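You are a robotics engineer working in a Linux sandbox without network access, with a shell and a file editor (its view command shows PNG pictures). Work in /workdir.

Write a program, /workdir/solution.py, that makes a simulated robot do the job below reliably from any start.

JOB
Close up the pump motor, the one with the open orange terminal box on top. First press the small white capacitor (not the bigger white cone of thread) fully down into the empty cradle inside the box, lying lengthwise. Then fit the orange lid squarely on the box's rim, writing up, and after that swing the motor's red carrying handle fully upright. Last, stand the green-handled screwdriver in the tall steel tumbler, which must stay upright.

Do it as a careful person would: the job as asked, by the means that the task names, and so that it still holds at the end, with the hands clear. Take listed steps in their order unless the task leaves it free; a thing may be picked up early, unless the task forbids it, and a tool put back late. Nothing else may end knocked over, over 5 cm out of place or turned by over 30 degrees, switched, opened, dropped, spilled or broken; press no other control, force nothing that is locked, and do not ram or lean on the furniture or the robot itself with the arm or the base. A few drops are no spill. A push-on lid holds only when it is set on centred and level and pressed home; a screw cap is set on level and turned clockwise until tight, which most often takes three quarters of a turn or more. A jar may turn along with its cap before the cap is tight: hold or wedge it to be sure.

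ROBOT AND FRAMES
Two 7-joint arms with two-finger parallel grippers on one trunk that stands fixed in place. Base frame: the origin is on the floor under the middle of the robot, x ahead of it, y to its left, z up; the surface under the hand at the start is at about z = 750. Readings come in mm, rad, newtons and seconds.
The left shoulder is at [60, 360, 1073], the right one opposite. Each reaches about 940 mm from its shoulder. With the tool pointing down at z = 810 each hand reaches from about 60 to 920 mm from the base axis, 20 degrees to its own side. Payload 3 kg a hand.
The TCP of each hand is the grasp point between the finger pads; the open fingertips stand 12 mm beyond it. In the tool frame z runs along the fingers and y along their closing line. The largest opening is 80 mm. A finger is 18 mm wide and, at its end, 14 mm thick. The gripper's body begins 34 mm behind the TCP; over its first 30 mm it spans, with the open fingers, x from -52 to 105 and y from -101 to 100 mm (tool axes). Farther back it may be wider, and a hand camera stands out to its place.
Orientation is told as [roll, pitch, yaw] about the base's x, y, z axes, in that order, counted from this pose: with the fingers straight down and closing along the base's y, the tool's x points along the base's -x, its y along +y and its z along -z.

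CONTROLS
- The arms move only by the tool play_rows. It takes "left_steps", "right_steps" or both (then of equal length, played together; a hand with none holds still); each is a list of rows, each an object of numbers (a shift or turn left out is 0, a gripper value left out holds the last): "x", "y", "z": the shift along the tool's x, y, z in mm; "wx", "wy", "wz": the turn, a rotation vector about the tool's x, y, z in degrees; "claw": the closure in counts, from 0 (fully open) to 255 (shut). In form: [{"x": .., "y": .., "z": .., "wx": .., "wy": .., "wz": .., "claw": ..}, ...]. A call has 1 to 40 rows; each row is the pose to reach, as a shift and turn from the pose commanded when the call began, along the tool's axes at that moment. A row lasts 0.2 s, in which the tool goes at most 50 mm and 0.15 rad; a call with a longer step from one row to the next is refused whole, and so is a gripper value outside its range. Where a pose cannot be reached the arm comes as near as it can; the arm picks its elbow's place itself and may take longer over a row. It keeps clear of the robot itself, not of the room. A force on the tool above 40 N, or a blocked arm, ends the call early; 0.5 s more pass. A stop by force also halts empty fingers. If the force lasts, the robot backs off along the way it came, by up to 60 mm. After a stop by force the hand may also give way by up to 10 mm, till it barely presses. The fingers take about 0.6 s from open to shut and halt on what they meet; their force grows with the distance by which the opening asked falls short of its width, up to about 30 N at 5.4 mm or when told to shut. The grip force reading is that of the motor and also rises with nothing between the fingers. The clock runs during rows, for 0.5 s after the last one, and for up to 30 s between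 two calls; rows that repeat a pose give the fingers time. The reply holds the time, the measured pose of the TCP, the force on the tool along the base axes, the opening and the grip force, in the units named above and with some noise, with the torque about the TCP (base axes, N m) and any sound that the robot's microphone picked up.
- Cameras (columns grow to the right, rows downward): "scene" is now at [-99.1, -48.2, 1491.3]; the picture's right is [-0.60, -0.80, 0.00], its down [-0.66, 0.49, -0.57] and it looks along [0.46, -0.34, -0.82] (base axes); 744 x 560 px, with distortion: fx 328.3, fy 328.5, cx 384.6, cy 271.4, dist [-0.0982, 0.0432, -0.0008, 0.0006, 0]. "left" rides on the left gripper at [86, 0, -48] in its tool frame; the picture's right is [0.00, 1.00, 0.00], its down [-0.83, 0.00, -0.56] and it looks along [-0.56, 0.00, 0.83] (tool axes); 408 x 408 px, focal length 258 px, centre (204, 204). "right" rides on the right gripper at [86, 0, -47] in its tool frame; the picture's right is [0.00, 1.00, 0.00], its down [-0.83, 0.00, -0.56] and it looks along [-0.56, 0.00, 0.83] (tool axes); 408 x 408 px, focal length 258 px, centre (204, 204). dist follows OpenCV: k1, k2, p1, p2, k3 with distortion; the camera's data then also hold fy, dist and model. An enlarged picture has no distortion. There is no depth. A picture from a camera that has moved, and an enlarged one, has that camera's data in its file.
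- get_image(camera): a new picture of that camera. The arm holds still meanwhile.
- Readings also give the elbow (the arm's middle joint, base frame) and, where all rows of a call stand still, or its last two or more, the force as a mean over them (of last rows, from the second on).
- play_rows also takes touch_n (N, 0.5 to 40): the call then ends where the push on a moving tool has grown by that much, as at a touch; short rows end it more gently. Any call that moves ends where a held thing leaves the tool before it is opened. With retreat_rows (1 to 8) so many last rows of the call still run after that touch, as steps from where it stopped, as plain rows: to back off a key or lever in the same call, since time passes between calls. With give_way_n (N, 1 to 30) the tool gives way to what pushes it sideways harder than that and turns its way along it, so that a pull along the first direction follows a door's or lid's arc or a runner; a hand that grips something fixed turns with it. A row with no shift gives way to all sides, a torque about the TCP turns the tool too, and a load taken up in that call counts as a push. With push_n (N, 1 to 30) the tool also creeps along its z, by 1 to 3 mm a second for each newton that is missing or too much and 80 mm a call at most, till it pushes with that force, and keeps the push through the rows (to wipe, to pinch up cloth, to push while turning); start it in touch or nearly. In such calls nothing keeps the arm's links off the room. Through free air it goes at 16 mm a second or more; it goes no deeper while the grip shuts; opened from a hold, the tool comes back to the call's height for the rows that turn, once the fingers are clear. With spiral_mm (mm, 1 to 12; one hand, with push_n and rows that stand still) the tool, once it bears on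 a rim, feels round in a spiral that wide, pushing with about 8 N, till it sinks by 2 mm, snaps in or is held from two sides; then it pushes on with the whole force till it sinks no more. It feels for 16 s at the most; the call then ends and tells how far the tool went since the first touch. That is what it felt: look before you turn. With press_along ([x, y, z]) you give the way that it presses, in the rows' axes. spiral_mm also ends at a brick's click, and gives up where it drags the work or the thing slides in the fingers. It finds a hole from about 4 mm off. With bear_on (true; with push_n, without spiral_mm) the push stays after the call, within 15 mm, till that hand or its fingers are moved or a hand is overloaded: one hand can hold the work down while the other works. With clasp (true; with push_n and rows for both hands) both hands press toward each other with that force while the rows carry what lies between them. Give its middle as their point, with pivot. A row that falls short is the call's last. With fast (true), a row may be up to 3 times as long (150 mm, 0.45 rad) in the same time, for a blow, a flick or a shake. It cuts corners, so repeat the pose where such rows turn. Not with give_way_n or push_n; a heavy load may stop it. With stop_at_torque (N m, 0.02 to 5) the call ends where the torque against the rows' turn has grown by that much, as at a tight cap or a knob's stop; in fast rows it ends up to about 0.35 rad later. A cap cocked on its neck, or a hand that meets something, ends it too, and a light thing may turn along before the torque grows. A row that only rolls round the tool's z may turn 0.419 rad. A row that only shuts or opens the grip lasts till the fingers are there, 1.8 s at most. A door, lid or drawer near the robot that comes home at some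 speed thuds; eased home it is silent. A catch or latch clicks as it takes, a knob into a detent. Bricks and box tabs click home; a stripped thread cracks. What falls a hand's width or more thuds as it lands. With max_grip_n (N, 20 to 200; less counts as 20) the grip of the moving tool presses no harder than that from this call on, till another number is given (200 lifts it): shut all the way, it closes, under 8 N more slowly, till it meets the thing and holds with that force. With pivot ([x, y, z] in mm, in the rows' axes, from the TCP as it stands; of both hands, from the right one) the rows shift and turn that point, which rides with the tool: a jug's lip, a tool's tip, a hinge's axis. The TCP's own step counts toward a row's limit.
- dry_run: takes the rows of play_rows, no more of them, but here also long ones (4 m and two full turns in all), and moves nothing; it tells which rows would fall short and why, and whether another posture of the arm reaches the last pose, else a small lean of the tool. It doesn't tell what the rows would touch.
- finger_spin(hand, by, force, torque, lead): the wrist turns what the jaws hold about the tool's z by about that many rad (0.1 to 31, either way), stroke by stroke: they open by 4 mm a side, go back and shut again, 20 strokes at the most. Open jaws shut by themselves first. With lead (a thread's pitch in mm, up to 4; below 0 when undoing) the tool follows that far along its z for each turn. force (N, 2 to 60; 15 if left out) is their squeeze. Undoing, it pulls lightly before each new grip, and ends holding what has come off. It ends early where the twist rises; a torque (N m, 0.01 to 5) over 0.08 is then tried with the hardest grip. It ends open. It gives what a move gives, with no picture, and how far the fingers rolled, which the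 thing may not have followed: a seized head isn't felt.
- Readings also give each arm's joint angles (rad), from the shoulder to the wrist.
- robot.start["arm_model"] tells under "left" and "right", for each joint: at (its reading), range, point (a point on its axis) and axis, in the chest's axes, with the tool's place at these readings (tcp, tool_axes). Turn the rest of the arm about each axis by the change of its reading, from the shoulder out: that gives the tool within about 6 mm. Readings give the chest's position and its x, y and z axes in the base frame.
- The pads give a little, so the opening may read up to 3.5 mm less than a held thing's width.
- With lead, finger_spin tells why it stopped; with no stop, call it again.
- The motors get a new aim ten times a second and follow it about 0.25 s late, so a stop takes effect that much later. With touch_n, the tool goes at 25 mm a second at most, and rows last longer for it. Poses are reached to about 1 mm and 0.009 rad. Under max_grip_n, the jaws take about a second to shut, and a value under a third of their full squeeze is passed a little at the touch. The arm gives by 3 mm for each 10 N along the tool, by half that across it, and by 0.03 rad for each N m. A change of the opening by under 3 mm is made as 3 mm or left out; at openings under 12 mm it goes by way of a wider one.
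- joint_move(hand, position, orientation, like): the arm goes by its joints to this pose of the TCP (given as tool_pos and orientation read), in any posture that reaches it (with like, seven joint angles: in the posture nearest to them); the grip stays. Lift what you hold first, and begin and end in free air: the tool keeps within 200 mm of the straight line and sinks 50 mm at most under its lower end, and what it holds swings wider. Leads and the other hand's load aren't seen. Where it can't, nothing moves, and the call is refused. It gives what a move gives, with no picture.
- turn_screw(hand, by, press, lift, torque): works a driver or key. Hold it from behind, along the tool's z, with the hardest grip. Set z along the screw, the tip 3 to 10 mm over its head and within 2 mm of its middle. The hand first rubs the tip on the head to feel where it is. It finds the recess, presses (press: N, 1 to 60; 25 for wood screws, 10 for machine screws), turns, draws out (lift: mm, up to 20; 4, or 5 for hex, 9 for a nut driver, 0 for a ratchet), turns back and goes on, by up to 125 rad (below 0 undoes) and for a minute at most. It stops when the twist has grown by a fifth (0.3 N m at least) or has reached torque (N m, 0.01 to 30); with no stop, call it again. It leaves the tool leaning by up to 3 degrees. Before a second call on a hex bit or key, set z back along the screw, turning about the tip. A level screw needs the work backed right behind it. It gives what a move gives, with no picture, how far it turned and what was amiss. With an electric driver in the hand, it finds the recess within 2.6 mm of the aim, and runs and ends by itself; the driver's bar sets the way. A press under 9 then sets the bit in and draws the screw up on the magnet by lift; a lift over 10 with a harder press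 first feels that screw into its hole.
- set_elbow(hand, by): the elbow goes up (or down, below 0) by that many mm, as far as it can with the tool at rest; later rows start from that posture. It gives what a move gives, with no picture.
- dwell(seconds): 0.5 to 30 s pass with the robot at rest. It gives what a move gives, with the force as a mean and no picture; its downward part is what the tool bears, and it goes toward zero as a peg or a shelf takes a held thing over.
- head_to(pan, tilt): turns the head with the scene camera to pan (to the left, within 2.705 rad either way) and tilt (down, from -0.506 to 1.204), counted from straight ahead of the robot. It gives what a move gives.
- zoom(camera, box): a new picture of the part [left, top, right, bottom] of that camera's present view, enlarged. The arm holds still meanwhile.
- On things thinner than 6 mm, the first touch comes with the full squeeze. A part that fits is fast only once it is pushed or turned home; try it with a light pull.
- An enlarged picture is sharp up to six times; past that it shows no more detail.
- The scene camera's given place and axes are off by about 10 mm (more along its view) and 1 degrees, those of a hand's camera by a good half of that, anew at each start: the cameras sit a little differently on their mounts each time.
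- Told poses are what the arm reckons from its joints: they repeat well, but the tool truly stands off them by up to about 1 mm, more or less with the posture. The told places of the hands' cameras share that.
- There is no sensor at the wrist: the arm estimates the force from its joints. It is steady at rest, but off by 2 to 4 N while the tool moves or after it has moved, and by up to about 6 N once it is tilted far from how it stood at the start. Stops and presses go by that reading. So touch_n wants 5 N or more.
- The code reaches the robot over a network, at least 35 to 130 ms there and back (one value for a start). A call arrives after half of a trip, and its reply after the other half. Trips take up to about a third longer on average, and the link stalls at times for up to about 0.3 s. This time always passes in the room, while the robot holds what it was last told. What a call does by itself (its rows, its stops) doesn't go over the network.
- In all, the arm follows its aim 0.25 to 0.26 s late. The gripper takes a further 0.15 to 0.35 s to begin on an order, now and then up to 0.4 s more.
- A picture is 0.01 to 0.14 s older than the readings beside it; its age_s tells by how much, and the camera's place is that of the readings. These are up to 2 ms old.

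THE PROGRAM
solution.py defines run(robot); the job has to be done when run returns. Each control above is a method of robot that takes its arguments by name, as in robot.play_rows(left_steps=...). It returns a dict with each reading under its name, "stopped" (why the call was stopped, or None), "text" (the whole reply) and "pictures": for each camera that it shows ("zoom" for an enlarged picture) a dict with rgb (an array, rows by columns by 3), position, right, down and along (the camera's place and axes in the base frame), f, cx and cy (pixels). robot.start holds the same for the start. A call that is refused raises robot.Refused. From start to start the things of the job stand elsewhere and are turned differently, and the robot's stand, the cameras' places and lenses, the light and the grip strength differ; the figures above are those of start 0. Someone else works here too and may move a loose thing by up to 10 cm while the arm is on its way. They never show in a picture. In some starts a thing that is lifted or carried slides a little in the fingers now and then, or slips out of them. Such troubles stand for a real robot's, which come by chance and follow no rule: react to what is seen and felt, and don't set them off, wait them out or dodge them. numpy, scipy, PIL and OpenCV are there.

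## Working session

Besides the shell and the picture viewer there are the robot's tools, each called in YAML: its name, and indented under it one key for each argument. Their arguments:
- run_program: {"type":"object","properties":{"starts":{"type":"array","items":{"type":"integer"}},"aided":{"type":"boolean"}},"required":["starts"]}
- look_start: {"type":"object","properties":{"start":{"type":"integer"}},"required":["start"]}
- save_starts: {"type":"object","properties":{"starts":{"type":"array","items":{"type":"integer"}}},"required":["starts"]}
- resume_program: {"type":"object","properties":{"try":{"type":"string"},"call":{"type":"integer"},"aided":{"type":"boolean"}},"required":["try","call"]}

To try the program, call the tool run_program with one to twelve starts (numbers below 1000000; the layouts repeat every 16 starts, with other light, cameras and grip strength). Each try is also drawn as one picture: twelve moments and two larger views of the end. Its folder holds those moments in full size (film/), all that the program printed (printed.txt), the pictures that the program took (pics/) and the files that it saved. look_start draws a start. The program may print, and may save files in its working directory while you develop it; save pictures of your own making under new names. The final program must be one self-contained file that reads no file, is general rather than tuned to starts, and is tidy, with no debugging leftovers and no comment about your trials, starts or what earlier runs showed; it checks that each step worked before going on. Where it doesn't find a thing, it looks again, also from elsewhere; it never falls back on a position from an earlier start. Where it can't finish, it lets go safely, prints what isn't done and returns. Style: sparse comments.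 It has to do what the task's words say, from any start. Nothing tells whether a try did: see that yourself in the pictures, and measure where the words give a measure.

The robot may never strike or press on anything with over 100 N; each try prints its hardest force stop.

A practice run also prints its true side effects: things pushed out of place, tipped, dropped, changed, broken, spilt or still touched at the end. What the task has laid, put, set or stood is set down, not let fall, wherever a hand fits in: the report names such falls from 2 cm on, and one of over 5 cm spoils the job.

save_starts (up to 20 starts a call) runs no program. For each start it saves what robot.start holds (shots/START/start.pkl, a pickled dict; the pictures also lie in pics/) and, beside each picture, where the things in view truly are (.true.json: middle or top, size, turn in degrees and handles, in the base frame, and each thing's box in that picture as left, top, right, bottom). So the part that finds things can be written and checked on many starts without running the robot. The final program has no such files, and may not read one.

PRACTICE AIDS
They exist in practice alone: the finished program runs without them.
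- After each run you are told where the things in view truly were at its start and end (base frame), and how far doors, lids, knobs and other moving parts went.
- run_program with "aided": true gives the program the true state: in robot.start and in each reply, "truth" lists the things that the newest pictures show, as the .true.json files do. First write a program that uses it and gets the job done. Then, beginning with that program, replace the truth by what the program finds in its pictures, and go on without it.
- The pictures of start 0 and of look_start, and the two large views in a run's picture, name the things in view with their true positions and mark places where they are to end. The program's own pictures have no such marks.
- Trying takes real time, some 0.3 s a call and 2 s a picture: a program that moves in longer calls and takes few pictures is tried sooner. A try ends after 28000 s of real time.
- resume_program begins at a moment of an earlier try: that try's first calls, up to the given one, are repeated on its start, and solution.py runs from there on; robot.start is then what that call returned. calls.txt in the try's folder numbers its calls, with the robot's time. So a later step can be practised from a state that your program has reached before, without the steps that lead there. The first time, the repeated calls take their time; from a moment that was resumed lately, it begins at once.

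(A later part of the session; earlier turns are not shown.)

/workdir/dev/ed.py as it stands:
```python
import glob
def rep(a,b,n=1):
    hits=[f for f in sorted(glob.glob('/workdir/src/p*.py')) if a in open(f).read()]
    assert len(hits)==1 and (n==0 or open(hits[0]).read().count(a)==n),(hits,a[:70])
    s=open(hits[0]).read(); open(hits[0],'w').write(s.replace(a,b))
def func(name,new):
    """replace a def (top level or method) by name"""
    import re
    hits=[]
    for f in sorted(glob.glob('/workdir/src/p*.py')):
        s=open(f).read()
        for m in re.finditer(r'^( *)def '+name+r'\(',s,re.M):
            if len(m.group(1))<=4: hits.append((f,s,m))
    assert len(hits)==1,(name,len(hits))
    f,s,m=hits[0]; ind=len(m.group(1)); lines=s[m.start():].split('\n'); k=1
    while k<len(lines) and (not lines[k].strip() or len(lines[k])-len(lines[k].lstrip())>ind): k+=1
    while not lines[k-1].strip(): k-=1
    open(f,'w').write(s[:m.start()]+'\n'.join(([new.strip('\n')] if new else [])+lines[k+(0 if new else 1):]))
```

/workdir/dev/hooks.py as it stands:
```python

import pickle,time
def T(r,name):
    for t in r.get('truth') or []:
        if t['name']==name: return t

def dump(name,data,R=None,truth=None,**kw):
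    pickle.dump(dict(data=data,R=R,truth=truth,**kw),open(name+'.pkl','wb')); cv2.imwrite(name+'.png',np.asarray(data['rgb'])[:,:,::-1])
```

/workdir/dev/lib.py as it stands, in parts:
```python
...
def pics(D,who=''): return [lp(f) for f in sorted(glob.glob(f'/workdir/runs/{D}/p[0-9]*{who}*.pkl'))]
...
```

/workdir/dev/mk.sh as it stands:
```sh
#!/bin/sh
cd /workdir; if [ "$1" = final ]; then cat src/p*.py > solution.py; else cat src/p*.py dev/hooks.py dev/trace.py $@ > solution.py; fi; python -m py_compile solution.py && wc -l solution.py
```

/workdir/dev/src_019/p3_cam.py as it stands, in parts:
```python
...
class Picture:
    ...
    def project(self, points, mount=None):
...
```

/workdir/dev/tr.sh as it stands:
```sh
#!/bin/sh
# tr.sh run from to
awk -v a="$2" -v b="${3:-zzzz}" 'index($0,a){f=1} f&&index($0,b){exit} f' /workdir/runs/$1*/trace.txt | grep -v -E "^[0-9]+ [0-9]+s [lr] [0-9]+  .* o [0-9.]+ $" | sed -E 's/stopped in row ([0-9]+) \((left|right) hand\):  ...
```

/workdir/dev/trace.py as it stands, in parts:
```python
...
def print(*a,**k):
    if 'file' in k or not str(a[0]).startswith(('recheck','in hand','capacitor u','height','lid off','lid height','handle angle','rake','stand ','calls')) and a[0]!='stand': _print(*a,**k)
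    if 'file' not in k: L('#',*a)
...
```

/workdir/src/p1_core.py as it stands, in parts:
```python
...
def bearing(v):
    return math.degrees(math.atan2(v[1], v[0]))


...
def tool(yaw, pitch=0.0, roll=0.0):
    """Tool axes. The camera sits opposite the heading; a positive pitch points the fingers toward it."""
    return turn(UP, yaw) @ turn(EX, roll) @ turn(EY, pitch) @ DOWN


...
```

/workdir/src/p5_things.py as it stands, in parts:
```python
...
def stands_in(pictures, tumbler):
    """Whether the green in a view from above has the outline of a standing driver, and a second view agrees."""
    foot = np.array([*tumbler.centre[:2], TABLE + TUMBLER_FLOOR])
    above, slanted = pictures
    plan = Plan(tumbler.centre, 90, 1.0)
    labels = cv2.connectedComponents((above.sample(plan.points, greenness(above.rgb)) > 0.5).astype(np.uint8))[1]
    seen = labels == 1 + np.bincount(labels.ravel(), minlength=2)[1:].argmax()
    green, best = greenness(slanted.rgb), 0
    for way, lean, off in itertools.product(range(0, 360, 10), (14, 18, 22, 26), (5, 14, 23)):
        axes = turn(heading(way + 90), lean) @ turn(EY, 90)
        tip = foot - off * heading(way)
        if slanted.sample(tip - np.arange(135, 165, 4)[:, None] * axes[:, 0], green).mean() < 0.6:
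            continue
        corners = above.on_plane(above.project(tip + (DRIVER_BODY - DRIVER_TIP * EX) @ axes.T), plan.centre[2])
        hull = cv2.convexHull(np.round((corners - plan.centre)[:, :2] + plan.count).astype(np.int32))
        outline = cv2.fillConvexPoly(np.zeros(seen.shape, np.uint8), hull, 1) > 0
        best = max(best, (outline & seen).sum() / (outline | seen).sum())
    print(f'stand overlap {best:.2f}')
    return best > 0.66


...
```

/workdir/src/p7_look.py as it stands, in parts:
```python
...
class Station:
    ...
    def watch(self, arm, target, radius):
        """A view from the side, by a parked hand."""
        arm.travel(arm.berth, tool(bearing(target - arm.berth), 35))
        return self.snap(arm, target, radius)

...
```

```bash
cd /workdir; for d in $(grep -l "slipped" runs/*/trace.txt); do echo "== $d"; grep -B7 -A3 "slipped" $d | sed -E 's/\.0([],])/\1/g; s/, /,/g; s/stopped in row//' | cut -c1-200; done; ls -d runs/0{1[3-9],2}* | wc -l
```

```text
== runs/014_start0/trace.txt
choose left cost 2.8 gap 21 slack 311 yaw -157 [ 0.  0. -1.] [419.2,38.8,770.5] cpu 0.1
129 200s l 13  [419,39.2,840.3] F [-1.5,2.5,-0.7] o 67.9 
131 201s l 2  [421.4,39.8,799.7] F [-2.1,2.5,-1.4] o 67.9 
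132 203s l 6 {'touch_n': 6} [422.8,40.2,770.2] F [0,1.2,-0.1] o 67.9 
133 204s l 2  [419.3,39.3,770.2] F [0.9,1.5,-0.5] o 67.9 
134 206s l 1  [419.3,39.3,770.3] F [1.1,1.6,-0.5] o 54.9 
136 207s l 8  [420,39.3,796.9] F [1.3,1.3,-0.6] o 41.2  6 (left hand): the held thing left the tool;  lid [377,19,763,-157,0] inhand [-47.6,1.6,33.8]
# fit_lid: it slipped out of the fingers
> withdraw
137 208s l 1  [419.9,39.3,796.9] F [1.1,1.1,-0.4] o 51.5 
138 211s l 10 {'touch_n': 15} [420.1,39.5,842.3] F [-0.3,0.8,-3.1] o 51.5 
== runs/016_start1/trace.txt
84 139s l 2  [465.7,335.2,800.9] F [-0.2,-0.6,-0.1] o 68.4 
85 141s l 7 {'touch_n': 6} [466.9,335.2,770.3] F [-1.2,-0.6,0.2] o 68.4 
86 142s l 1  [468.4,333.2,770.4] F [0.6,-1.7,-0.4] o 68.4 
87 144s l 1  [468.4,333.2,770.4] F [0.6,-1.7,-0.3] o 55.1 
89 146s l 8  [468.7,333.5,810.2] F [-1.4,0.7,-0.7] o 55.1  lid [510,307,803,-33,0] inhand [-49.1,0.6,7.1]
> lay_lid
90 147s l 16  [468.9,333.5,898.1] F [-0.6,-0.4,-0.7] o 0.0  3 (left hand): the held thing left the tool;  lid [506,329,763,-48,0] inhand [-33.5,16.9,135]
# fit_lid: it slipped out of the fingers
> withdraw
91 148s l 1  [469.1,333.2,898.1] F [-0.8,-0.4,-0.5] o 9.9 
92 151s l 9 {'touch_n': 15} [468.9,334,942.9] F [-0.4,-2.4,0.2] o 9.9 
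== runs/017_start22/trace.txt
85 137s l 2  [571.2,334.9,801.1] F [-0.6,0.7,0.6] o 68.0 
86 139s l 7 {'touch_n': 6} [570.9,335.2,771] F [-2.8,0.2,0.5] o 68.0 
87 140s l 2  [568.8,333.7,770.1] F [-1.5,-0.6,-0.6] o 68.0 
88 141s l 1  [568.8,333.7,770.2] F [-1.2,-0.7,-0.2] o 54.8 
90 144s l 8  [568.5,333.6,810.4] F [-1.4,-0.5,-0.5] o 54.8  lid [536,296,804,49,0] inhand [-49.7,0.2,6.2]
> lay_lid
91 145s l 16  [568.5,333.2,1008.2] F [-1.5,-0.5,0.2] o 0.0  6 (left hand): the held thing left the tool;  thud lid [230,281,118,117,89] inhand [-265.4,-222.6,888.7]
# fit_lid: it slipped out of the fingers
> withdraw
92 146s l 1  [568.7,333.2,1008] F [-1.4,-0.3,0.2] o 10.0 
> take_lid
== runs/019_start44/trace.txt
146 233s r 13  [798.9,-122.2,837.3] F [0.3,-1.1,-1] o 33.5 
# recheck 0.95 [ 0.1 -0.1  0. ] -0.0
148 234s r 2  [798.9,-122.3,797.8] F [0.1,-0.9,0.1] o 33.5 
149 236s r 7 {'touch_n': 6} [799.3,-122.7,767.4] F [0.7,-1.9,-0.7] o 33.5 
150 237s r 1  [799.3,-122.8,767.4] F [0.6,-1.9,-0.4] o 23.1 
# in hand [-0.6 -0.  -0.5] share 0.84
152 241s r 40 {'touch_n': 12} [786.2,-73.8,790.8] F [0.3,-2.8,-1.1] o 0.0  17 (right hand): the held thing left the tool sd [772,-149,761,-104,6] inhand [-69,-16.1,41.5]
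# stand_driver: it slipped out of the fingers
> withdraw
153 242s r 1  [786.3,-73.8,790.7] F [0.2,-2.2,-0.9] o 10.0  sd [767,-148,759,-110,11]
154 244s r 9 {'touch_n': 15} [783.4,-65.8,835.4] F [0.2,-1.3,-1.7] o 10.0 
== runs/019_start46/trace.txt
172 301s l 31  [822.3,20.5,836.3] F [-1,0.8,0.1] o 33.6 
# recheck 0.83 [-0.6 -0.4  0. ] -0.1
174 302s l 2  [821.3,20.1,796.4] F [0.1,0.9,1.8] o 33.6 
175 304s l 7 {'touch_n': 6} [821.2,20.4,765.8] F [0.2,0.8,0] o 33.6 
176 305s l 1  [821,20.4,766] F [0.7,1,-0.7] o 23.0 
# in hand [ 1.8 -0.  -1.7] share 0.78
178 307s l 40 {'touch_n': 12} [818.1,25.5,789.2] F [1.4,0.5,-1] o 0.0  7 (left hand): the held thing left the tool;  sd [833,-46,761,-76,60] inhand [57.1,5.2,53.3]
# stand_driver: it slipped out of the fingers
> withdraw
179 308s l 1  [818.1,25.6,789.1] F [-0.2,1.1,-0.5] o 9.9 
180 311s l 9 {'touch_n': 15} [813.4,41.9,831.2] F [0,2.1,-0.2] o 9.9 
== runs/021_start43/trace.txt
87 149s l 2  [587.8,75.1,800.1] F [-0.8,1.2,1.2] o 67.9 
88 151s l 6 {'touch_n': 6} [587.5,74.8,770.4] F [-0.1,-0.9,1.1] o 67.9 
89 151s l 1  [585.7,72.8,770.5] F [0.8,-0.2,0.1] o 67.9 
90 153s l 1  [585.9,72.9,770.4] F [0.8,-0.3,0.1] o 55.0 
92 155s l 8  [585.4,72.8,810] F [-0.3,0,-0.9] o 55.0  lid [552,37,803,47,0] inhand [-49,-0.7,6.9]
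> lay_lid
93 157s l 16  [586.2,58.8,1015.5] F [-0.6,1.2,0.3] o 6.7  7 (left hand): the held thing left the tool;  thud lid [505,50,764,-59,178] inhand [-57.3,-58.7,251.4]
# fit_lid: it slipped out of the fingers
> withdraw
94 158s l 1  [586.2,58.6,1015.9] F [-0.4,1.2,0.9] o 17.0  lid [505,49,763,-58,180]
> take_lid
41
```

```bash
cd /workdir; cat > solution.py <<'E'
def run(robot):
    def show(r):
        t=[t for t in r.get('truth') or [] if t['name']=='terminal box lid']
        print(r['time'],r['left_tool_pos'],r['left_opening'],r['left_grip_force'],r['left_force'],r['stopped'],t and (t[0]['centre'],t[0]['tilt']))
    show(robot.start)
    for i in range(14):
        r=robot.play_rows(left_steps=[{'z':-5},{'z':-10},{'z':-15}]); show(r)
        if r['left_opening']<45: break
E
```

```text
(no output)
```

resume_program:
  try: "021_start43"
  call: 92
  aided: true

```text
start 43: the program ran to its end; ended at 166 s after 9 calls; force stops 0; side effects: box lid tipped; box lid was dropped, not set down; picture: runs/022_start43/film.png
truly, at the start (base frame, mm): new capacitor middle [750.0, 18.0, 766.0], turned -90.0 degrees; capacitor cradle top [565.0, -132.0, 869.0], turned -79.0 degrees; terminal box lid middle [545.0, 28.0, 763.0], turned 14.0 degrees; terminal box rim top [579.0, -129.0, 902.0], turned -79.0 degrees; carrying handle middle [636.0, -118.0, 862.0], turned to -110.0 degrees (shut -110.0, open 0.0); green screwdriver middle [900.0, -189.0, 760.0], turned -90.0 degrees; steel tumbler middle [535.0, -405.0, 807.0], turned 9.0 degrees; motor fan middle [566.0, -60.0, 812.0], turned to 0.0 degrees (shut 0.0, open 360.0); 13 mm steel nut middle [530.0, 145.0, 753.0], turned -90.0 degrees; casing bolt middle [546.0, 161.0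, 753.0], turned 124.0 degrees; rusty casing bolt middle [564.0, 173.0, 753.0], turned 90.0 degrees; white thread middle [516.0, -353.0, 751.0]; thick cotton string middle [549.0, -342.0, 752.0]; casing bolt middle [596.0, 202.0, 753.0], turned -34.0 degrees; pump motor middle [583.0, -148.0, 826.0], turned -79.0 degrees; black motor cable middle [645.0, -94.0, 809.0]
truly, at the end (base frame, mm): new capacitor middle [565.0, -133.0, 886.0], turned -83.0 degrees; capacitor cradle top [565.0, -132.0, 869.0], turned -79.0 degrees; terminal box lid middle [571.0, 15.0, 794.0], turned -6.0 degrees; terminal box rim top [579.0, -129.0, 902.0], turned -79.0 degrees; carrying handle middle [636.0, -118.0, 862.0], turned to -110.0 degrees (shut -110.0, open 0.0); green screwdriver middle [900.0, -189.0, 760.0], turned -90.0 degrees; steel tumbler middle [535.0, -405.0, 807.0], turned 9.0 degrees; motor fan middle [566.0, -60.0, 812.0], turned to -1.2 degrees (shut 0.0, open 360.0); 13 mm steel nut middle [530.0, 145.0, 753.0], turned -90.0 degrees; casing bolt middle [546.0, 161.0, 753.0], turned 124.0 degrees; rusty casing bolt middle [564.0, 173.0, 753.0], turned 90.0 degrees; black motor cable middle [645.0, -94.0, 809.0]; shaft seal middle [706.0, 83.0, 753.0], turned -90.0 degrees; casing bolt middle [596.0, 202.0, 753.0], turned -34.0 degrees; pump motor middle [583.0, -148.0, 826.0], turned -79.0 degrees; brass impeller middle [535.0, 252.0, 757.0], turned -90.0 degrees
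truly, parts that move: carrying handle turns from -110 (shut) to 0 (open) degrees: -110 at the start, -110 to -110 on the way, -110 at the end; motor fan turns from 0 (shut) to 360 (open) degrees: 0 at the start, -1.2 to 0 on the way, -1.2 at the end; pliers handle turns from 0 (shut) to 30 (open) degrees: -0 at the start, -0 to -0 on the way, -0 at the end
155.4 [585.5, 73.0, 810.2] 55.0 33.6 [-0.3, 0.0, -0.9] None ([552.0, 37.0, 803.0], 0)
156.6 [586.0, 72.8, 825.5] 55.0 33.2 [0.0, 1.0, -0.7] None ([553.0, 37.0, 819.0], 0)
157.8 [585.7, 72.8, 840.4] 55.0 33.0 [-0.4, 1.3, -0.6] None ([553.0, 37.0, 833.0], 0)
158.9 [586.1, 73.0, 855.0] 55.0 33.0 [0.3, -0.1, -1.0] None ([553.0, 37.0, 848.0], 0)
160.1 [586.2, 72.8, 870.3] 55.0 33.2 [-0.2, -0.4, -1.0] None ([553.0, 37.0, 863.0], 0)
161.3 [585.9, 72.5, 884.9] 55.0 32.7 [0.1, 0.6, -0.1] None ([553.0, 37.0, 878.0], 0)
162.4 [586.1, 72.6, 900.9] 55.0 32.8 [-0.1, -0.2, -0.1] None ([553.0, 37.0, 894.0], 0)
163.6 [586.0, 72.7, 915.1] 55.0 32.6 [0.0, 0.2, -0.9] None ([553.0, 37.0, 908.0], 0)
164.8 [585.6, 73.0, 930.3] 55.0 32.9 [-0.3, 1.3, -2.1] None ([553.0, 37.0, 924.0], 0)
166.2 [585.9, 73.1, 945.6] 18.7 0.0 [-0.2, 0.2, 0.3] stopped in row 3 (left hand): the held thing left the tool; the commanded pose is now the measured one ([572.0, 13.0, 796.0], 143)
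```

```bash
cd /workdir; dev/mk.sh; cat runs/022_start43/printed.txt | cut -c1-200; for s in 33 34 38 40 44; do echo == $s; dev/tr.sh 021_start$s "> ready_driver" | grep -E "^(#|choose|> (rake|take|swing)|< sight)|tum \[|STOP" | cut -c1-170; done
```

```text
1789 solution.py
155.4 [585.5, 73.0, 810.2] 55.0 33.6 [-0.3, 0.0, -0.9] None ([552.0, 37.0, 803.0], 0)
156.6 [586.0, 72.8, 825.5] 55.0 33.2 [0.0, 1.0, -0.7] None ([553.0, 37.0, 819.0], 0)
157.8 [585.7, 72.8, 840.4] 55.0 33.0 [-0.4, 1.3, -0.6] None ([553.0, 37.0, 833.0], 0)
158.9 [586.1, 73.0, 855.0] 55.0 33.0 [0.3, -0.1, -1.0] None ([553.0, 37.0, 848.0], 0)
160.1 [586.2, 72.8, 870.3] 55.0 33.2 [-0.2, -0.4, -1.0] None ([553.0, 37.0, 863.0], 0)
161.3 [585.9, 72.5, 884.9] 55.0 32.7 [0.1, 0.6, -0.1] None ([553.0, 37.0, 878.0], 0)
162.4 [586.1, 72.6, 900.9] 55.0 32.8 [-0.1, -0.2, -0.1] None ([553.0, 37.0, 894.0], 0)
163.6 [586.0, 72.7, 915.1] 55.0 32.6 [0.0, 0.2, -0.9] None ([553.0, 37.0, 908.0], 0)
164.8 [585.6, 73.0, 930.3] 55.0 32.9 [-0.3, 1.3, -2.1] None ([553.0, 37.0, 924.0], 0)
166.2 [585.9, 73.1, 945.6] 18.7 0.0 [-0.2, 0.2, 0.3] stopped in row 3 (left hand): the held thing left the tool; the commanded pose is now the measured one ([572.0, 13.0, 796.0], 143)
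== 33
choose left cost 3.2 gap 14 links 29 slack 11 yaw -91 [ 0.13 -0.31 -0.94] [849.5,128.7,769.4] cpu 0.1
# handle angle 104.0
> swing_handle
choose left cost 1.9 gap 9 links 105 slack 52 yaw -71 [-0.75 -0.41 -0.51] [611.4,106.7,857.6] cpu 0.6
121 209s l 11 {'touch_n': 9} [534.4,91.3,967.8] F [1.9,-0.8,1.5] o 14.4 STOP11 handle [0]
# handle angle 1.0
choose left cost 3.2 gap 12 links 26 slack 11 yaw -91 [ 0.13 -0.31 -0.94] [849.5,128.2,769.4] cpu 0.1
> take_driver
# recheck 0.94 [-0.1 -0.3  0. ] 0.2
< sight_tumbler [489.9,-241.9,864] cpu 0.1
choose left cost 0.2 gap 30 links 103 slack 198 yaw 135 [ 0.67 -0.67 -0.31] [483.6,-235.6,969.2] cpu 0.2
# in hand [0. 0. 0.] 0.00 [0. 0. 0.] share 0.00
160 287s l 35 {'touch_n': 6} [462.8,-256.5,898.6] F [0.1,-0.6,-1.4] o 22.0 STOP35 sd [486,-251,835,34,98] inhand [-59.5,0.3,32.7] tum [489,-242,808,105,2] inhand [-87.8,0
# stand True [-2.47733185e-04 -1.37776060e-01 -1.28689431e+00]
# stand overlap 0.65
# stand_driver: the screwdriver is not standing in the tumbler
# stand overlap 0.67
# calls 176 time 319
== 34
choose None cpu 0.0
choose right cost 4.6 gap 8 links 71 slack 78 yaw -108 [-0.6   0.72 -0.35] [611.2,2.6,856.4] cpu 0.5
choose left cost 3.9 gap 11 links 71 slack 58 yaw -59 [-0.68 -0.64 -0.35] [610.5,11.6,856.4] cpu 0.6
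choose None cpu 0.0
> rake_driver
choose left cost 5.0 gap 14 links 54 slack 8 yaw -81 [ 0.12 -0.41 -0.91] [824.6,23,774.6] cpu 1.4
# recheck 0.95 [ 1.3 -2.4  0. ] 0.8
# rake -12.158688977109136 [825.92377698  20.57934269 774.56570214] [826.1  20.4 774.9] False
choose left cost 4.0 gap 12 links 38 slack 15 yaw 105 [ 0.19 -0.46 -0.86] [829.8,24.5,768] cpu 0.2
# handle angle 108.0
> swing_handle
choose left cost 3.9 gap 11 links 71 slack 58 yaw -59 [-0.68 -0.64 -0.35] [610.5,11.6,856.4] cpu 0.8
# handle angle 2.0
choose left cost 4.0 gap 17 links 36 slack 15 yaw 105 [ 0.19 -0.46 -0.86] [829.4,24.5,768] cpu 0.2
> take_driver
# recheck 0.80 [ 1.2 -1.1  0. ] -0.1
< sight_tumbler [512,-285.6,864] cpu 0.2
choose left cost 0.2 gap 29 links 81 slack 154 yaw -45 [ 0.61 -0.61 -0.5 ] [506.7,-280.3,968.9] cpu 0.2
# in hand [0. 0. 0.] 0.00 [0. 0. 0.] share 0.00
199 373s l 35 {'touch_n': 6} [486.2,-301.4,898] F [0.3,-2.8,1.5] o 21.8 STOP35 sd [507,-294,835,45,95] inhand [52.5,-0.4,41.2]
# stand True [ 0.25983849 -0.4128138  -1.56770687]
# stand overlap 0.88
# calls 209 time 396
== 38
choose left cost 5.9 gap 17 links 13 slack 4 yaw 89 [ 0.06 -0.5  -0.86] [848.6,126.9,768] cpu 0.4
# handle angle 104.0
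> swing_handle
choose left cost 1.9 gap 9 links 100 slack 53 yaw -71 [-0.75 -0.41 -0.51] [610.1,106,857.3] cpu 0.6
122 218s l 11 {'touch_n': 9} [533.5,91.6,967] F [1.5,-0.6,3.6] o 14.8 STOP11 handle [0]
# handle angle 1.0
choose left cost 5.9 gap 17 links 9 slack 4 yaw 89 [ 0.06 -0.5  -0.86] [848.5,126.3,768] cpu 0.4
> take_driver
# recheck 0.73 [-0.6  1.2  0. ] 0.0
< sight_tumbler [508.4,-185,864] cpu 0.1
choose left cost 0.1 gap 29 links 76 slack 235 yaw -45 [ 0.61 -0.61 -0.5 ] [503,-179.6,969] cpu 0.1
# in hand [0. 0. 0.] 0.00 [0. 0. 0.] share 0.00
161 291s l 35 {'touch_n': 6} [524,-158.5,897.4] F [0.3,-3,0.9] o 23.0 STOP35 sd [519,-182,834,-123,92] inhand [51.2,0.5,44.4]
# stand True [ 0.22959774  0.38515333 -2.27481799]
# stand overlap 0.88
# calls 171 time 310
== 40
choose None cpu 0.0
choose right cost 2.5 gap 7 links 110 slack 47 yaw -94 [-0.76  0.36 -0.53] [609.3,-92.6,857.2] cpu 0.7
choose left cost 3.9 gap 11 links 68 slack 26 yaw -60 [-0.68 -0.64 -0.35] [609,-89.6,856.7] cpu 0.5
choose None cpu 0.0
> rake_driver
choose right cost 3.0 gap 10 links 54 slack 8 yaw -90 [ 0.05  0.26 -0.96] [822.9,-75.1,773.8] cpu 2.9
# recheck 0.88 [-0.2 -1.   0. ] 0.2
# rake -14.677809126553711 [822.61274819 -76.09684079 773.80796554] [822.4 -76.2 773.6] False
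choose None cpu 0.1
choose right cost 2.5 gap 7 links 110 slack 47 yaw -94 [-0.76  0.36 -0.53] [609.3,-92.6,857.2] cpu 0.6
choose left cost 3.9 gap 11 links 68 slack 26 yaw -60 [-0.68 -0.64 -0.35] [609,-89.6,856.7] cpu 0.5
choose right cost 3.4 gap 23 links 28 slack 10 yaw -78 [ 0.14  0.03 -0.99] [820.9,-75.2,768.4] cpu 0.1
> take_driver
# recheck 0.91 [ 0.2 -0.8  0. ] 0.1
155 250s r 7 {'touch_n': 6} [821,-75.7,770.6] F [-2.7,1.6,2.4] o 34.1 STOP7 
# handle angle 104.0
> swing_handle
choose left cost 3.9 gap 11 links 52 slack 26 yaw -60 [-0.68 -0.64 -0.35] [609,-89.6,856.7] cpu 0.6
169 293s l 11 {'touch_n': 9} [533.7,-104.7,964.7] F [4.2,-2.1,-2.6] o 13.6 STOP11 handle [0]
# handle angle 0.0
< sight_tumbler [486,-417.7,864] cpu 0.2
choose right cost 1.3 gap 11 links 42 slack 443 yaw -135 [0.71 0.71 0.  ] [478.8,-424.9,969.2] cpu 0.1
# in hand [0. 0. 0.] 0.00 [0. 0. 0.] share 0.00
195 351s r 35 {'touch_n': 6} [499.3,-446.1,897.6] F [1.8,0.8,1.2] o 19.8 STOP35 sd [493,-424,835,137,97] inhand [-65.8,0,11]
# stand True [-0.26998298 -0.38716776 -2.22909219]
# stand overlap 0.79
# calls 206 time 371
== 44
choose right cost 1.3 gap 14 links 15 slack 11 yaw -90 [ 0.07 -0.31 -0.95] [799.3,-122.7,767.9] cpu 0.1
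# handle angle 103.0
> swing_handle
choose right cost 0.6 gap 11 links 109 slack 46 yaw -79 [-0.83 -0.16 -0.53] [560.1,-143.1,857.2] cpu 0.8
121 203s r 11 {'touch_n': 9} [484.3,-157.7,963.6] F [0.8,-0.3,-3.3] o 14.6 STOP10 handle [0]
# handle angle 1.0
choose right cost 2.6 gap 12 links 27 slack 34 yaw -90 [ 0.14 -0.17 -0.98] [798.6,-122.3,768.6] cpu 0.3
> take_driver
# recheck 0.93 [-0.  -0.5  0. ] -0.1
< sight_tumbler [432.1,-394.9,864] cpu 0.1
choose right cost 3.9 gap 23 links 76 slack 167 yaw -30 [-0.85  0.49 -0.17] [439.1,-398.9,969.1] cpu 0.1
# in hand [0. 0. 0.] 0.00 [0. 0. 0.] share 0.00
158 265s r 35 {'touch_n': 6} [424.4,-424.8,896.7] F [-2.9,-0.4,-0.8] o 20.3 STOP35 sd [419,-398,834,83,88] inhand [-61.8,0.4,29.4] tum [429,-390,807,175,0] inhand [-91.5,
# stand True [-0.03741925 -0.41413129 -3.01986911]
# stand overlap 0.83
# calls 168 time 280
```

```bash
cd /workdir; cat > dev/t.py <<'E'
exec(open('/workdir/dev/lib.py').read())
ims=[]
for s in (33,34,38,40,44):
    p=pics(f'021_start{s}','watch')[0]; ims.append(p.rgb); print(p.position,p.axes[:,2],p.focal,p.meta['pose'],p.project(p.meta['pose']))
ims.append(pics('021_start33','driver_stands')[0].rgb if pics('021_start33','driver_stands') else pics('021_start33','listcomp')[-2].rgb)
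show(ims,3)
E
python dev/t.py
```

```text
[ 313.21 -677.84 1234.08] [-0.01 -0.01 -1.  ] [313.6 313.6] [ 483.7 -236.  1049.4] [ 197.13 1002.6 ]
[ 307.02 -676.59 1237.49] [-0.   -0.01 -1.  ] [313.6 313.6] [ 507.1 -280.3 1048.8] [196.45 918.28]
[ 315.4  -676.58 1229.28] [-0.  0. -1.] [315.5 315.5] [ 503.4 -179.8 1049. ] [ 201.47 1084.92]
[ 325.3   685.94 1226.05] [-0.01  0.01 -1.  ] [307.2 307.2] [ 479.2 -424.4 1048.8] [ 195.3  2227.55]
[ 328.81  687.5  1211.14] [ 0.    0.02 -1.  ] [295.2 295.2] [ 439.3 -399.3 1049. ] [ 205.42 2486.16]
```

View /workdir/pics/v.png

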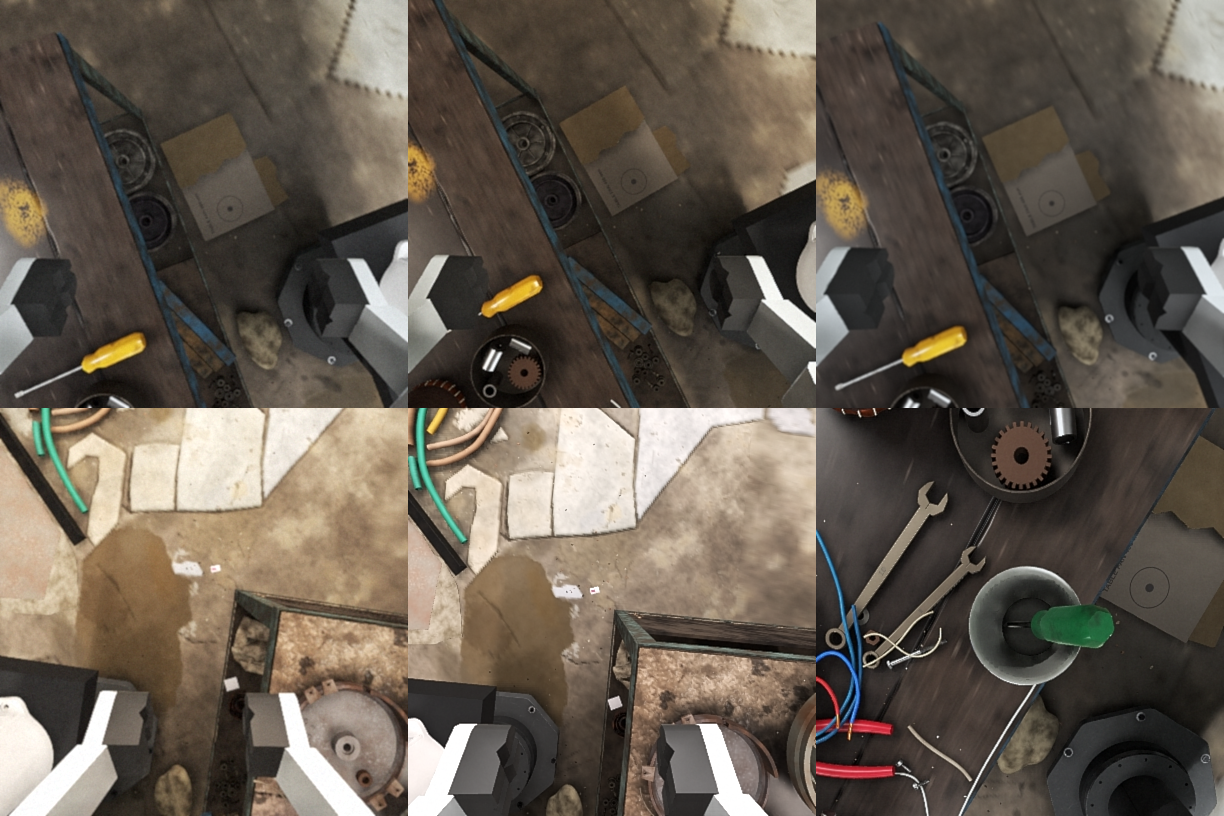

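```bash
cd /workdir/dev; cat > e.py <<'E'
from ed import *
rep("tool(bearing(target - arm.berth), 35)","tool(bearing(target - arm.berth), -35)")
rep("(14, 18, 22, 26), (5, 14, 23)):","(10, 14, 18, 22, 26), (-4, 5, 14, 23)):")
E
python e.py; ./mk.sh; cd ..; dev/tr.sh 019_start39 "> take_capacitor" | head -50 | cut -c1-170; ls runs/019_start39/ | head -40 | tr '\n' ' '; grep -h -E "capacitor u|^# height" runs/02[1]*/trace.txt runs/019_start3[2-8]/trace.txt runs/019_start4*/trace.txt | paste - - - | cut -c1-150
```

```text
1789 solution.py
> take_capacitor
> find capacitor
< find ([607.3,-57.3,765.5],87.4,621) cpu 2.5
choose left cost 3.8 gap 22 links 73 slack 110 yaw 177 [ 0.  0. -1.] [607.4,-54.3,770.5] cpu 0.2
# recheck 0.97 [1.7 2.6 0. ] -0.2
51 97s l 8 {'touch_n': 6} [608.9,-51.7,770.4] F [1.2,-0.6,1.3] o 79.9 
52 98s l 1  [608.9,-51.6,770.3] F [1.2,-0.7,1.5] o 63.5  cap [608,-51,766,88,81]
53 100s l 5  [608.7,-51.4,810] F [0.2,-0.7,-2] o 63.7  cap [607,-51,806,88,81] inhand [-1.7,-0.3,4]
> lay_capacitor
54 106s l 29  [508.9,-149.3,1037.3] F [0.8,1,-1.1] o 63.7  cap [510,-150,1033,-125,81] inhand [-1.3,0.1,4.3]
55 109s l 9  [479.1,-179,1044.8] F [0.7,0.8,-1.4] o 63.7  cap [481,-179,1041,-79,80] inhand [-1.9,-0.3,3.8]
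> sight_box
56 110s l 6  [543.8,-166.7,1025.6] F [0.1,-2.2,-1.7] o 63.7  cap [544,-167,1021,-79,100] inhand [-1.6,-0.3,4.3]
< sight_box ([478.9,-177.8,899.6],-79.1) cpu 0.2
58 113s l 8  [465.2,-179.8,939.5] F [0.1,-1.8,-1.1] o 63.7  cap [466,-180,935,-79,81] inhand [-0.7,-0.3,4.5]
# in hand [-0.9  0.  -4. ] share 0.68
60 114s l 1  [463.5,-180,922.5] F [0.3,-1.3,0] o 63.7  cap [465,-180,918,-79,81] inhand [-1.5,-0.3,4.5]
61 115s l 5 {'touch_n': 6} [463.8,-180.7,900.9] F [-0.3,-0.2,3] o 63.7  cap [465,-181,897,-79,81] inhand [-1.1,-0.5,3.9]
62 117s l 1  [463.6,-181.3,899.6] F [0.5,-3.4,1] o 68.0  cap [464,-181,886,-80,72]
63 118s l 6 {'touch_n': 12} [463.3,-180.6,930.2] F [0.3,-0.2,-2.6] o 67.5 
> seat_capacitor
# capacitor u -4.2 v -0.5 askew -1.1
68 127s l 10 {'touch_n': 6} [463.8,-177,913.7] F [0.8,0.5,0.1] o 0.0 STOP10 cap [463,-181,886,-79,67]
69 128s l 3 {'push_n': 8} [464,-177.2,913.5] F [-0.5,0.9,8.6] o 0.0 
70 130s l 3 {'push_n': 8} [464,-176.6,913.5] F [0.7,-3.5,7.9] o 0.0 
71 132s l 7 {'push_n': 28} [464,-176.6,913.5] F [-4.6,3.8,27.9] o 0.0 
# height 2.4
# capacitor u -5.7 v -1.0 askew 0.3
77 140s l 10 {'touch_n': 6} [463,-174.9,913.4] F [0.4,-0.7,1.2] o 0.0 STOP10 
78 141s l 3 {'push_n': 8} [463.2,-175.1,913.3] F [-1.5,2,8.8] o 0.0 
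79 142s l 3 {'push_n': 8} [463.2,-174.9,913.3] F [-0.1,-3.1,7.7] o 0.0 
80 144s l 7 {'push_n': 28} [464.1,-175,913.5] F [-6.4,4.4,28.5] o 0.0 
# height 2.4
81 146s l 3  [463.5,-173,942.4] F [1.1,-0.7,-0.7] o 0.0  cap [464,-178,886,-79,67]
# capacitor u -6.8 v -0.3 askew -0.2
86 153s l 10 {'touch_n': 6} [463.1,-174,913.4] F [0,0,1.5] o 0.0 STOP10 
87 154s l 3 {'push_n': 8} [463.2,-174.1,913.3] F [-1,-0.2,8.4] o 0.0 
88 155s l 3 {'push_n': 8} [463.6,-173.3,913.3] F [-0.3,-2.2,7.7] o 0.0 
89 157s l 7 {'push_n': 28} [463.8,-173.2,913.3] F [-4.9,3.5,27.5] o 0.0 
# height 2.2
# capacitor u -8.7 v 0.3 askew 0.1
95 166s l 10 {'touch_n': 6} [464.1,-172,913.6] F [1.8,0,0.6] o 0.0 STOP10 
96 167s l 3 {'push_n': 8} [464.3,-172,913.5] F [0.5,2.2,7.7] o 0.0 
97 168s l 3 {'push_n': 8} [463.8,-171.3,913.3] F [2.9,-2,6] o 0.0 
98 170s l 7 {'push_n': 28} [463.9,-171.2,913.3] F [-1.5,3.6,27.5] o 0.0 
# height 2.2
# capacitor u -10.5 v 0.4 askew 0.2
104 179s l 10 {'touch_n': 6} [463.2,-170.4,913.4] F [0.5,-0.3,1.6] o 0.0 STOP10 
105 180s l 3 {'push_n': 8} [463.5,-170.8,913.3] F [-1.1,2.2,8.8] o 0.0 
106 181s l 3 {'push_n': 8} [463,-170.1,913.3] F [1.6,-2.5,7.2] o 0.0 
calls.txt film film.png joints.txt p004_scene_views.pkl p005_scene_views.pkl p006_scene_views.pkl p007_scene_views.pkl p009_survey.pkl p011_box_views.pkl p013_box_views.pkl p015_box_views.pkl p019_box_views.pkl p021_box_views.pkl p023_box_views.pkl p025_scene_views.pkl p026_scene_views.pkl p027_scene_views.pkl p029_find.pkl p030_find.pkl p032_find.pkl p034_find.pkl p036_scene_views.pkl p037_scene_views.pkl p038_scene_views.pkl p040_find.pkl p041_find.pkl p043_find.pkl p045_find.pkl p049_recheck.pkl p057_sight_holes.pkl p059_slide.pkl p065_capacitor_in_box.pkl p074_capacitor_in_box.pkl p083_capacitor_in_box.pkl p092_capacitor_in_box.pkl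 p101_capacitor_in_box.pkl p112_capacitor_in_box.pkl p114_capacitor_in_box.pkl p123_capacitor_in_box.pkl # capacitor u -4.1 v -1.0 askew 0.2	# height 0.1	# capacitor u -2.5 v 0.9 askew 0.1
# capacitor u -3.2 v -1.3 askew -1.0	# height 0.4	# capacitor u -2.6 v 0.2 askew -0.2
# capacitor u -2.4 v 0.8 askew -0.3	# height -0.2	# capacitor u -2.4 v 1.4 askew -0.4
# capacitor u -3.3 v -0.1 askew -0.3	# height 4.1	# capacitor u -1.9 v -0.1 askew -0.4
# height 0.5	# capacitor u -1.9 v 0.4 askew -0.3	# capacitor u -2.4 v 0.2 askew -4.2
# height -0.7	# capacitor u -2.3 v 0.1 askew -4.2	# capacitor u -3.6 v 0.8 askew -1.1
# height 0.2	# capacitor u -3.2 v 0.4 askew -1.3	# capacitor u -2.0 v 0.6 askew -6.3
# height -0.6	# capacitor u -4.8 v 0.2 askew -5.8	# capacitor u -2.7 v -0.7 askew 0.6
# height 0.2	# capacitor u -2.3 v -0.2 askew 0.4	# capacitor u -0.5 v 0.2 askew -0.2
# height 0.4	# capacitor u 0.2 v 0.1 askew -0.1	# capacitor u -2.8 v 2.0 askew -1.3
# height 0.3	# capacitor u -2.4 v 1.8 askew -1.5	# capacitor u -0.6 v 0.8 askew -1.1
# height 0.4	# capacitor u -0.7 v 0.5 askew -1.0	# capacitor u -1.4 v 0.3 askew -5.7
# height 0.1	# capacitor u -1.6 v 0.2 askew -5.7	# capacitor u -5.2 v -0.6 askew -1.0
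# height 0.2	# capacitor u -4.1 v -0.3 askew -0.5	# capacitor u -3.8 v 1.1 askew -0.4
# height -0.4	# capacitor u -4.0 v 1.2 askew -0.3	# capacitor u -2.1 v -0.5 askew -0.7
# height -1.3	# capacitor u -0.9 v 0.3 askew -0.4	
```

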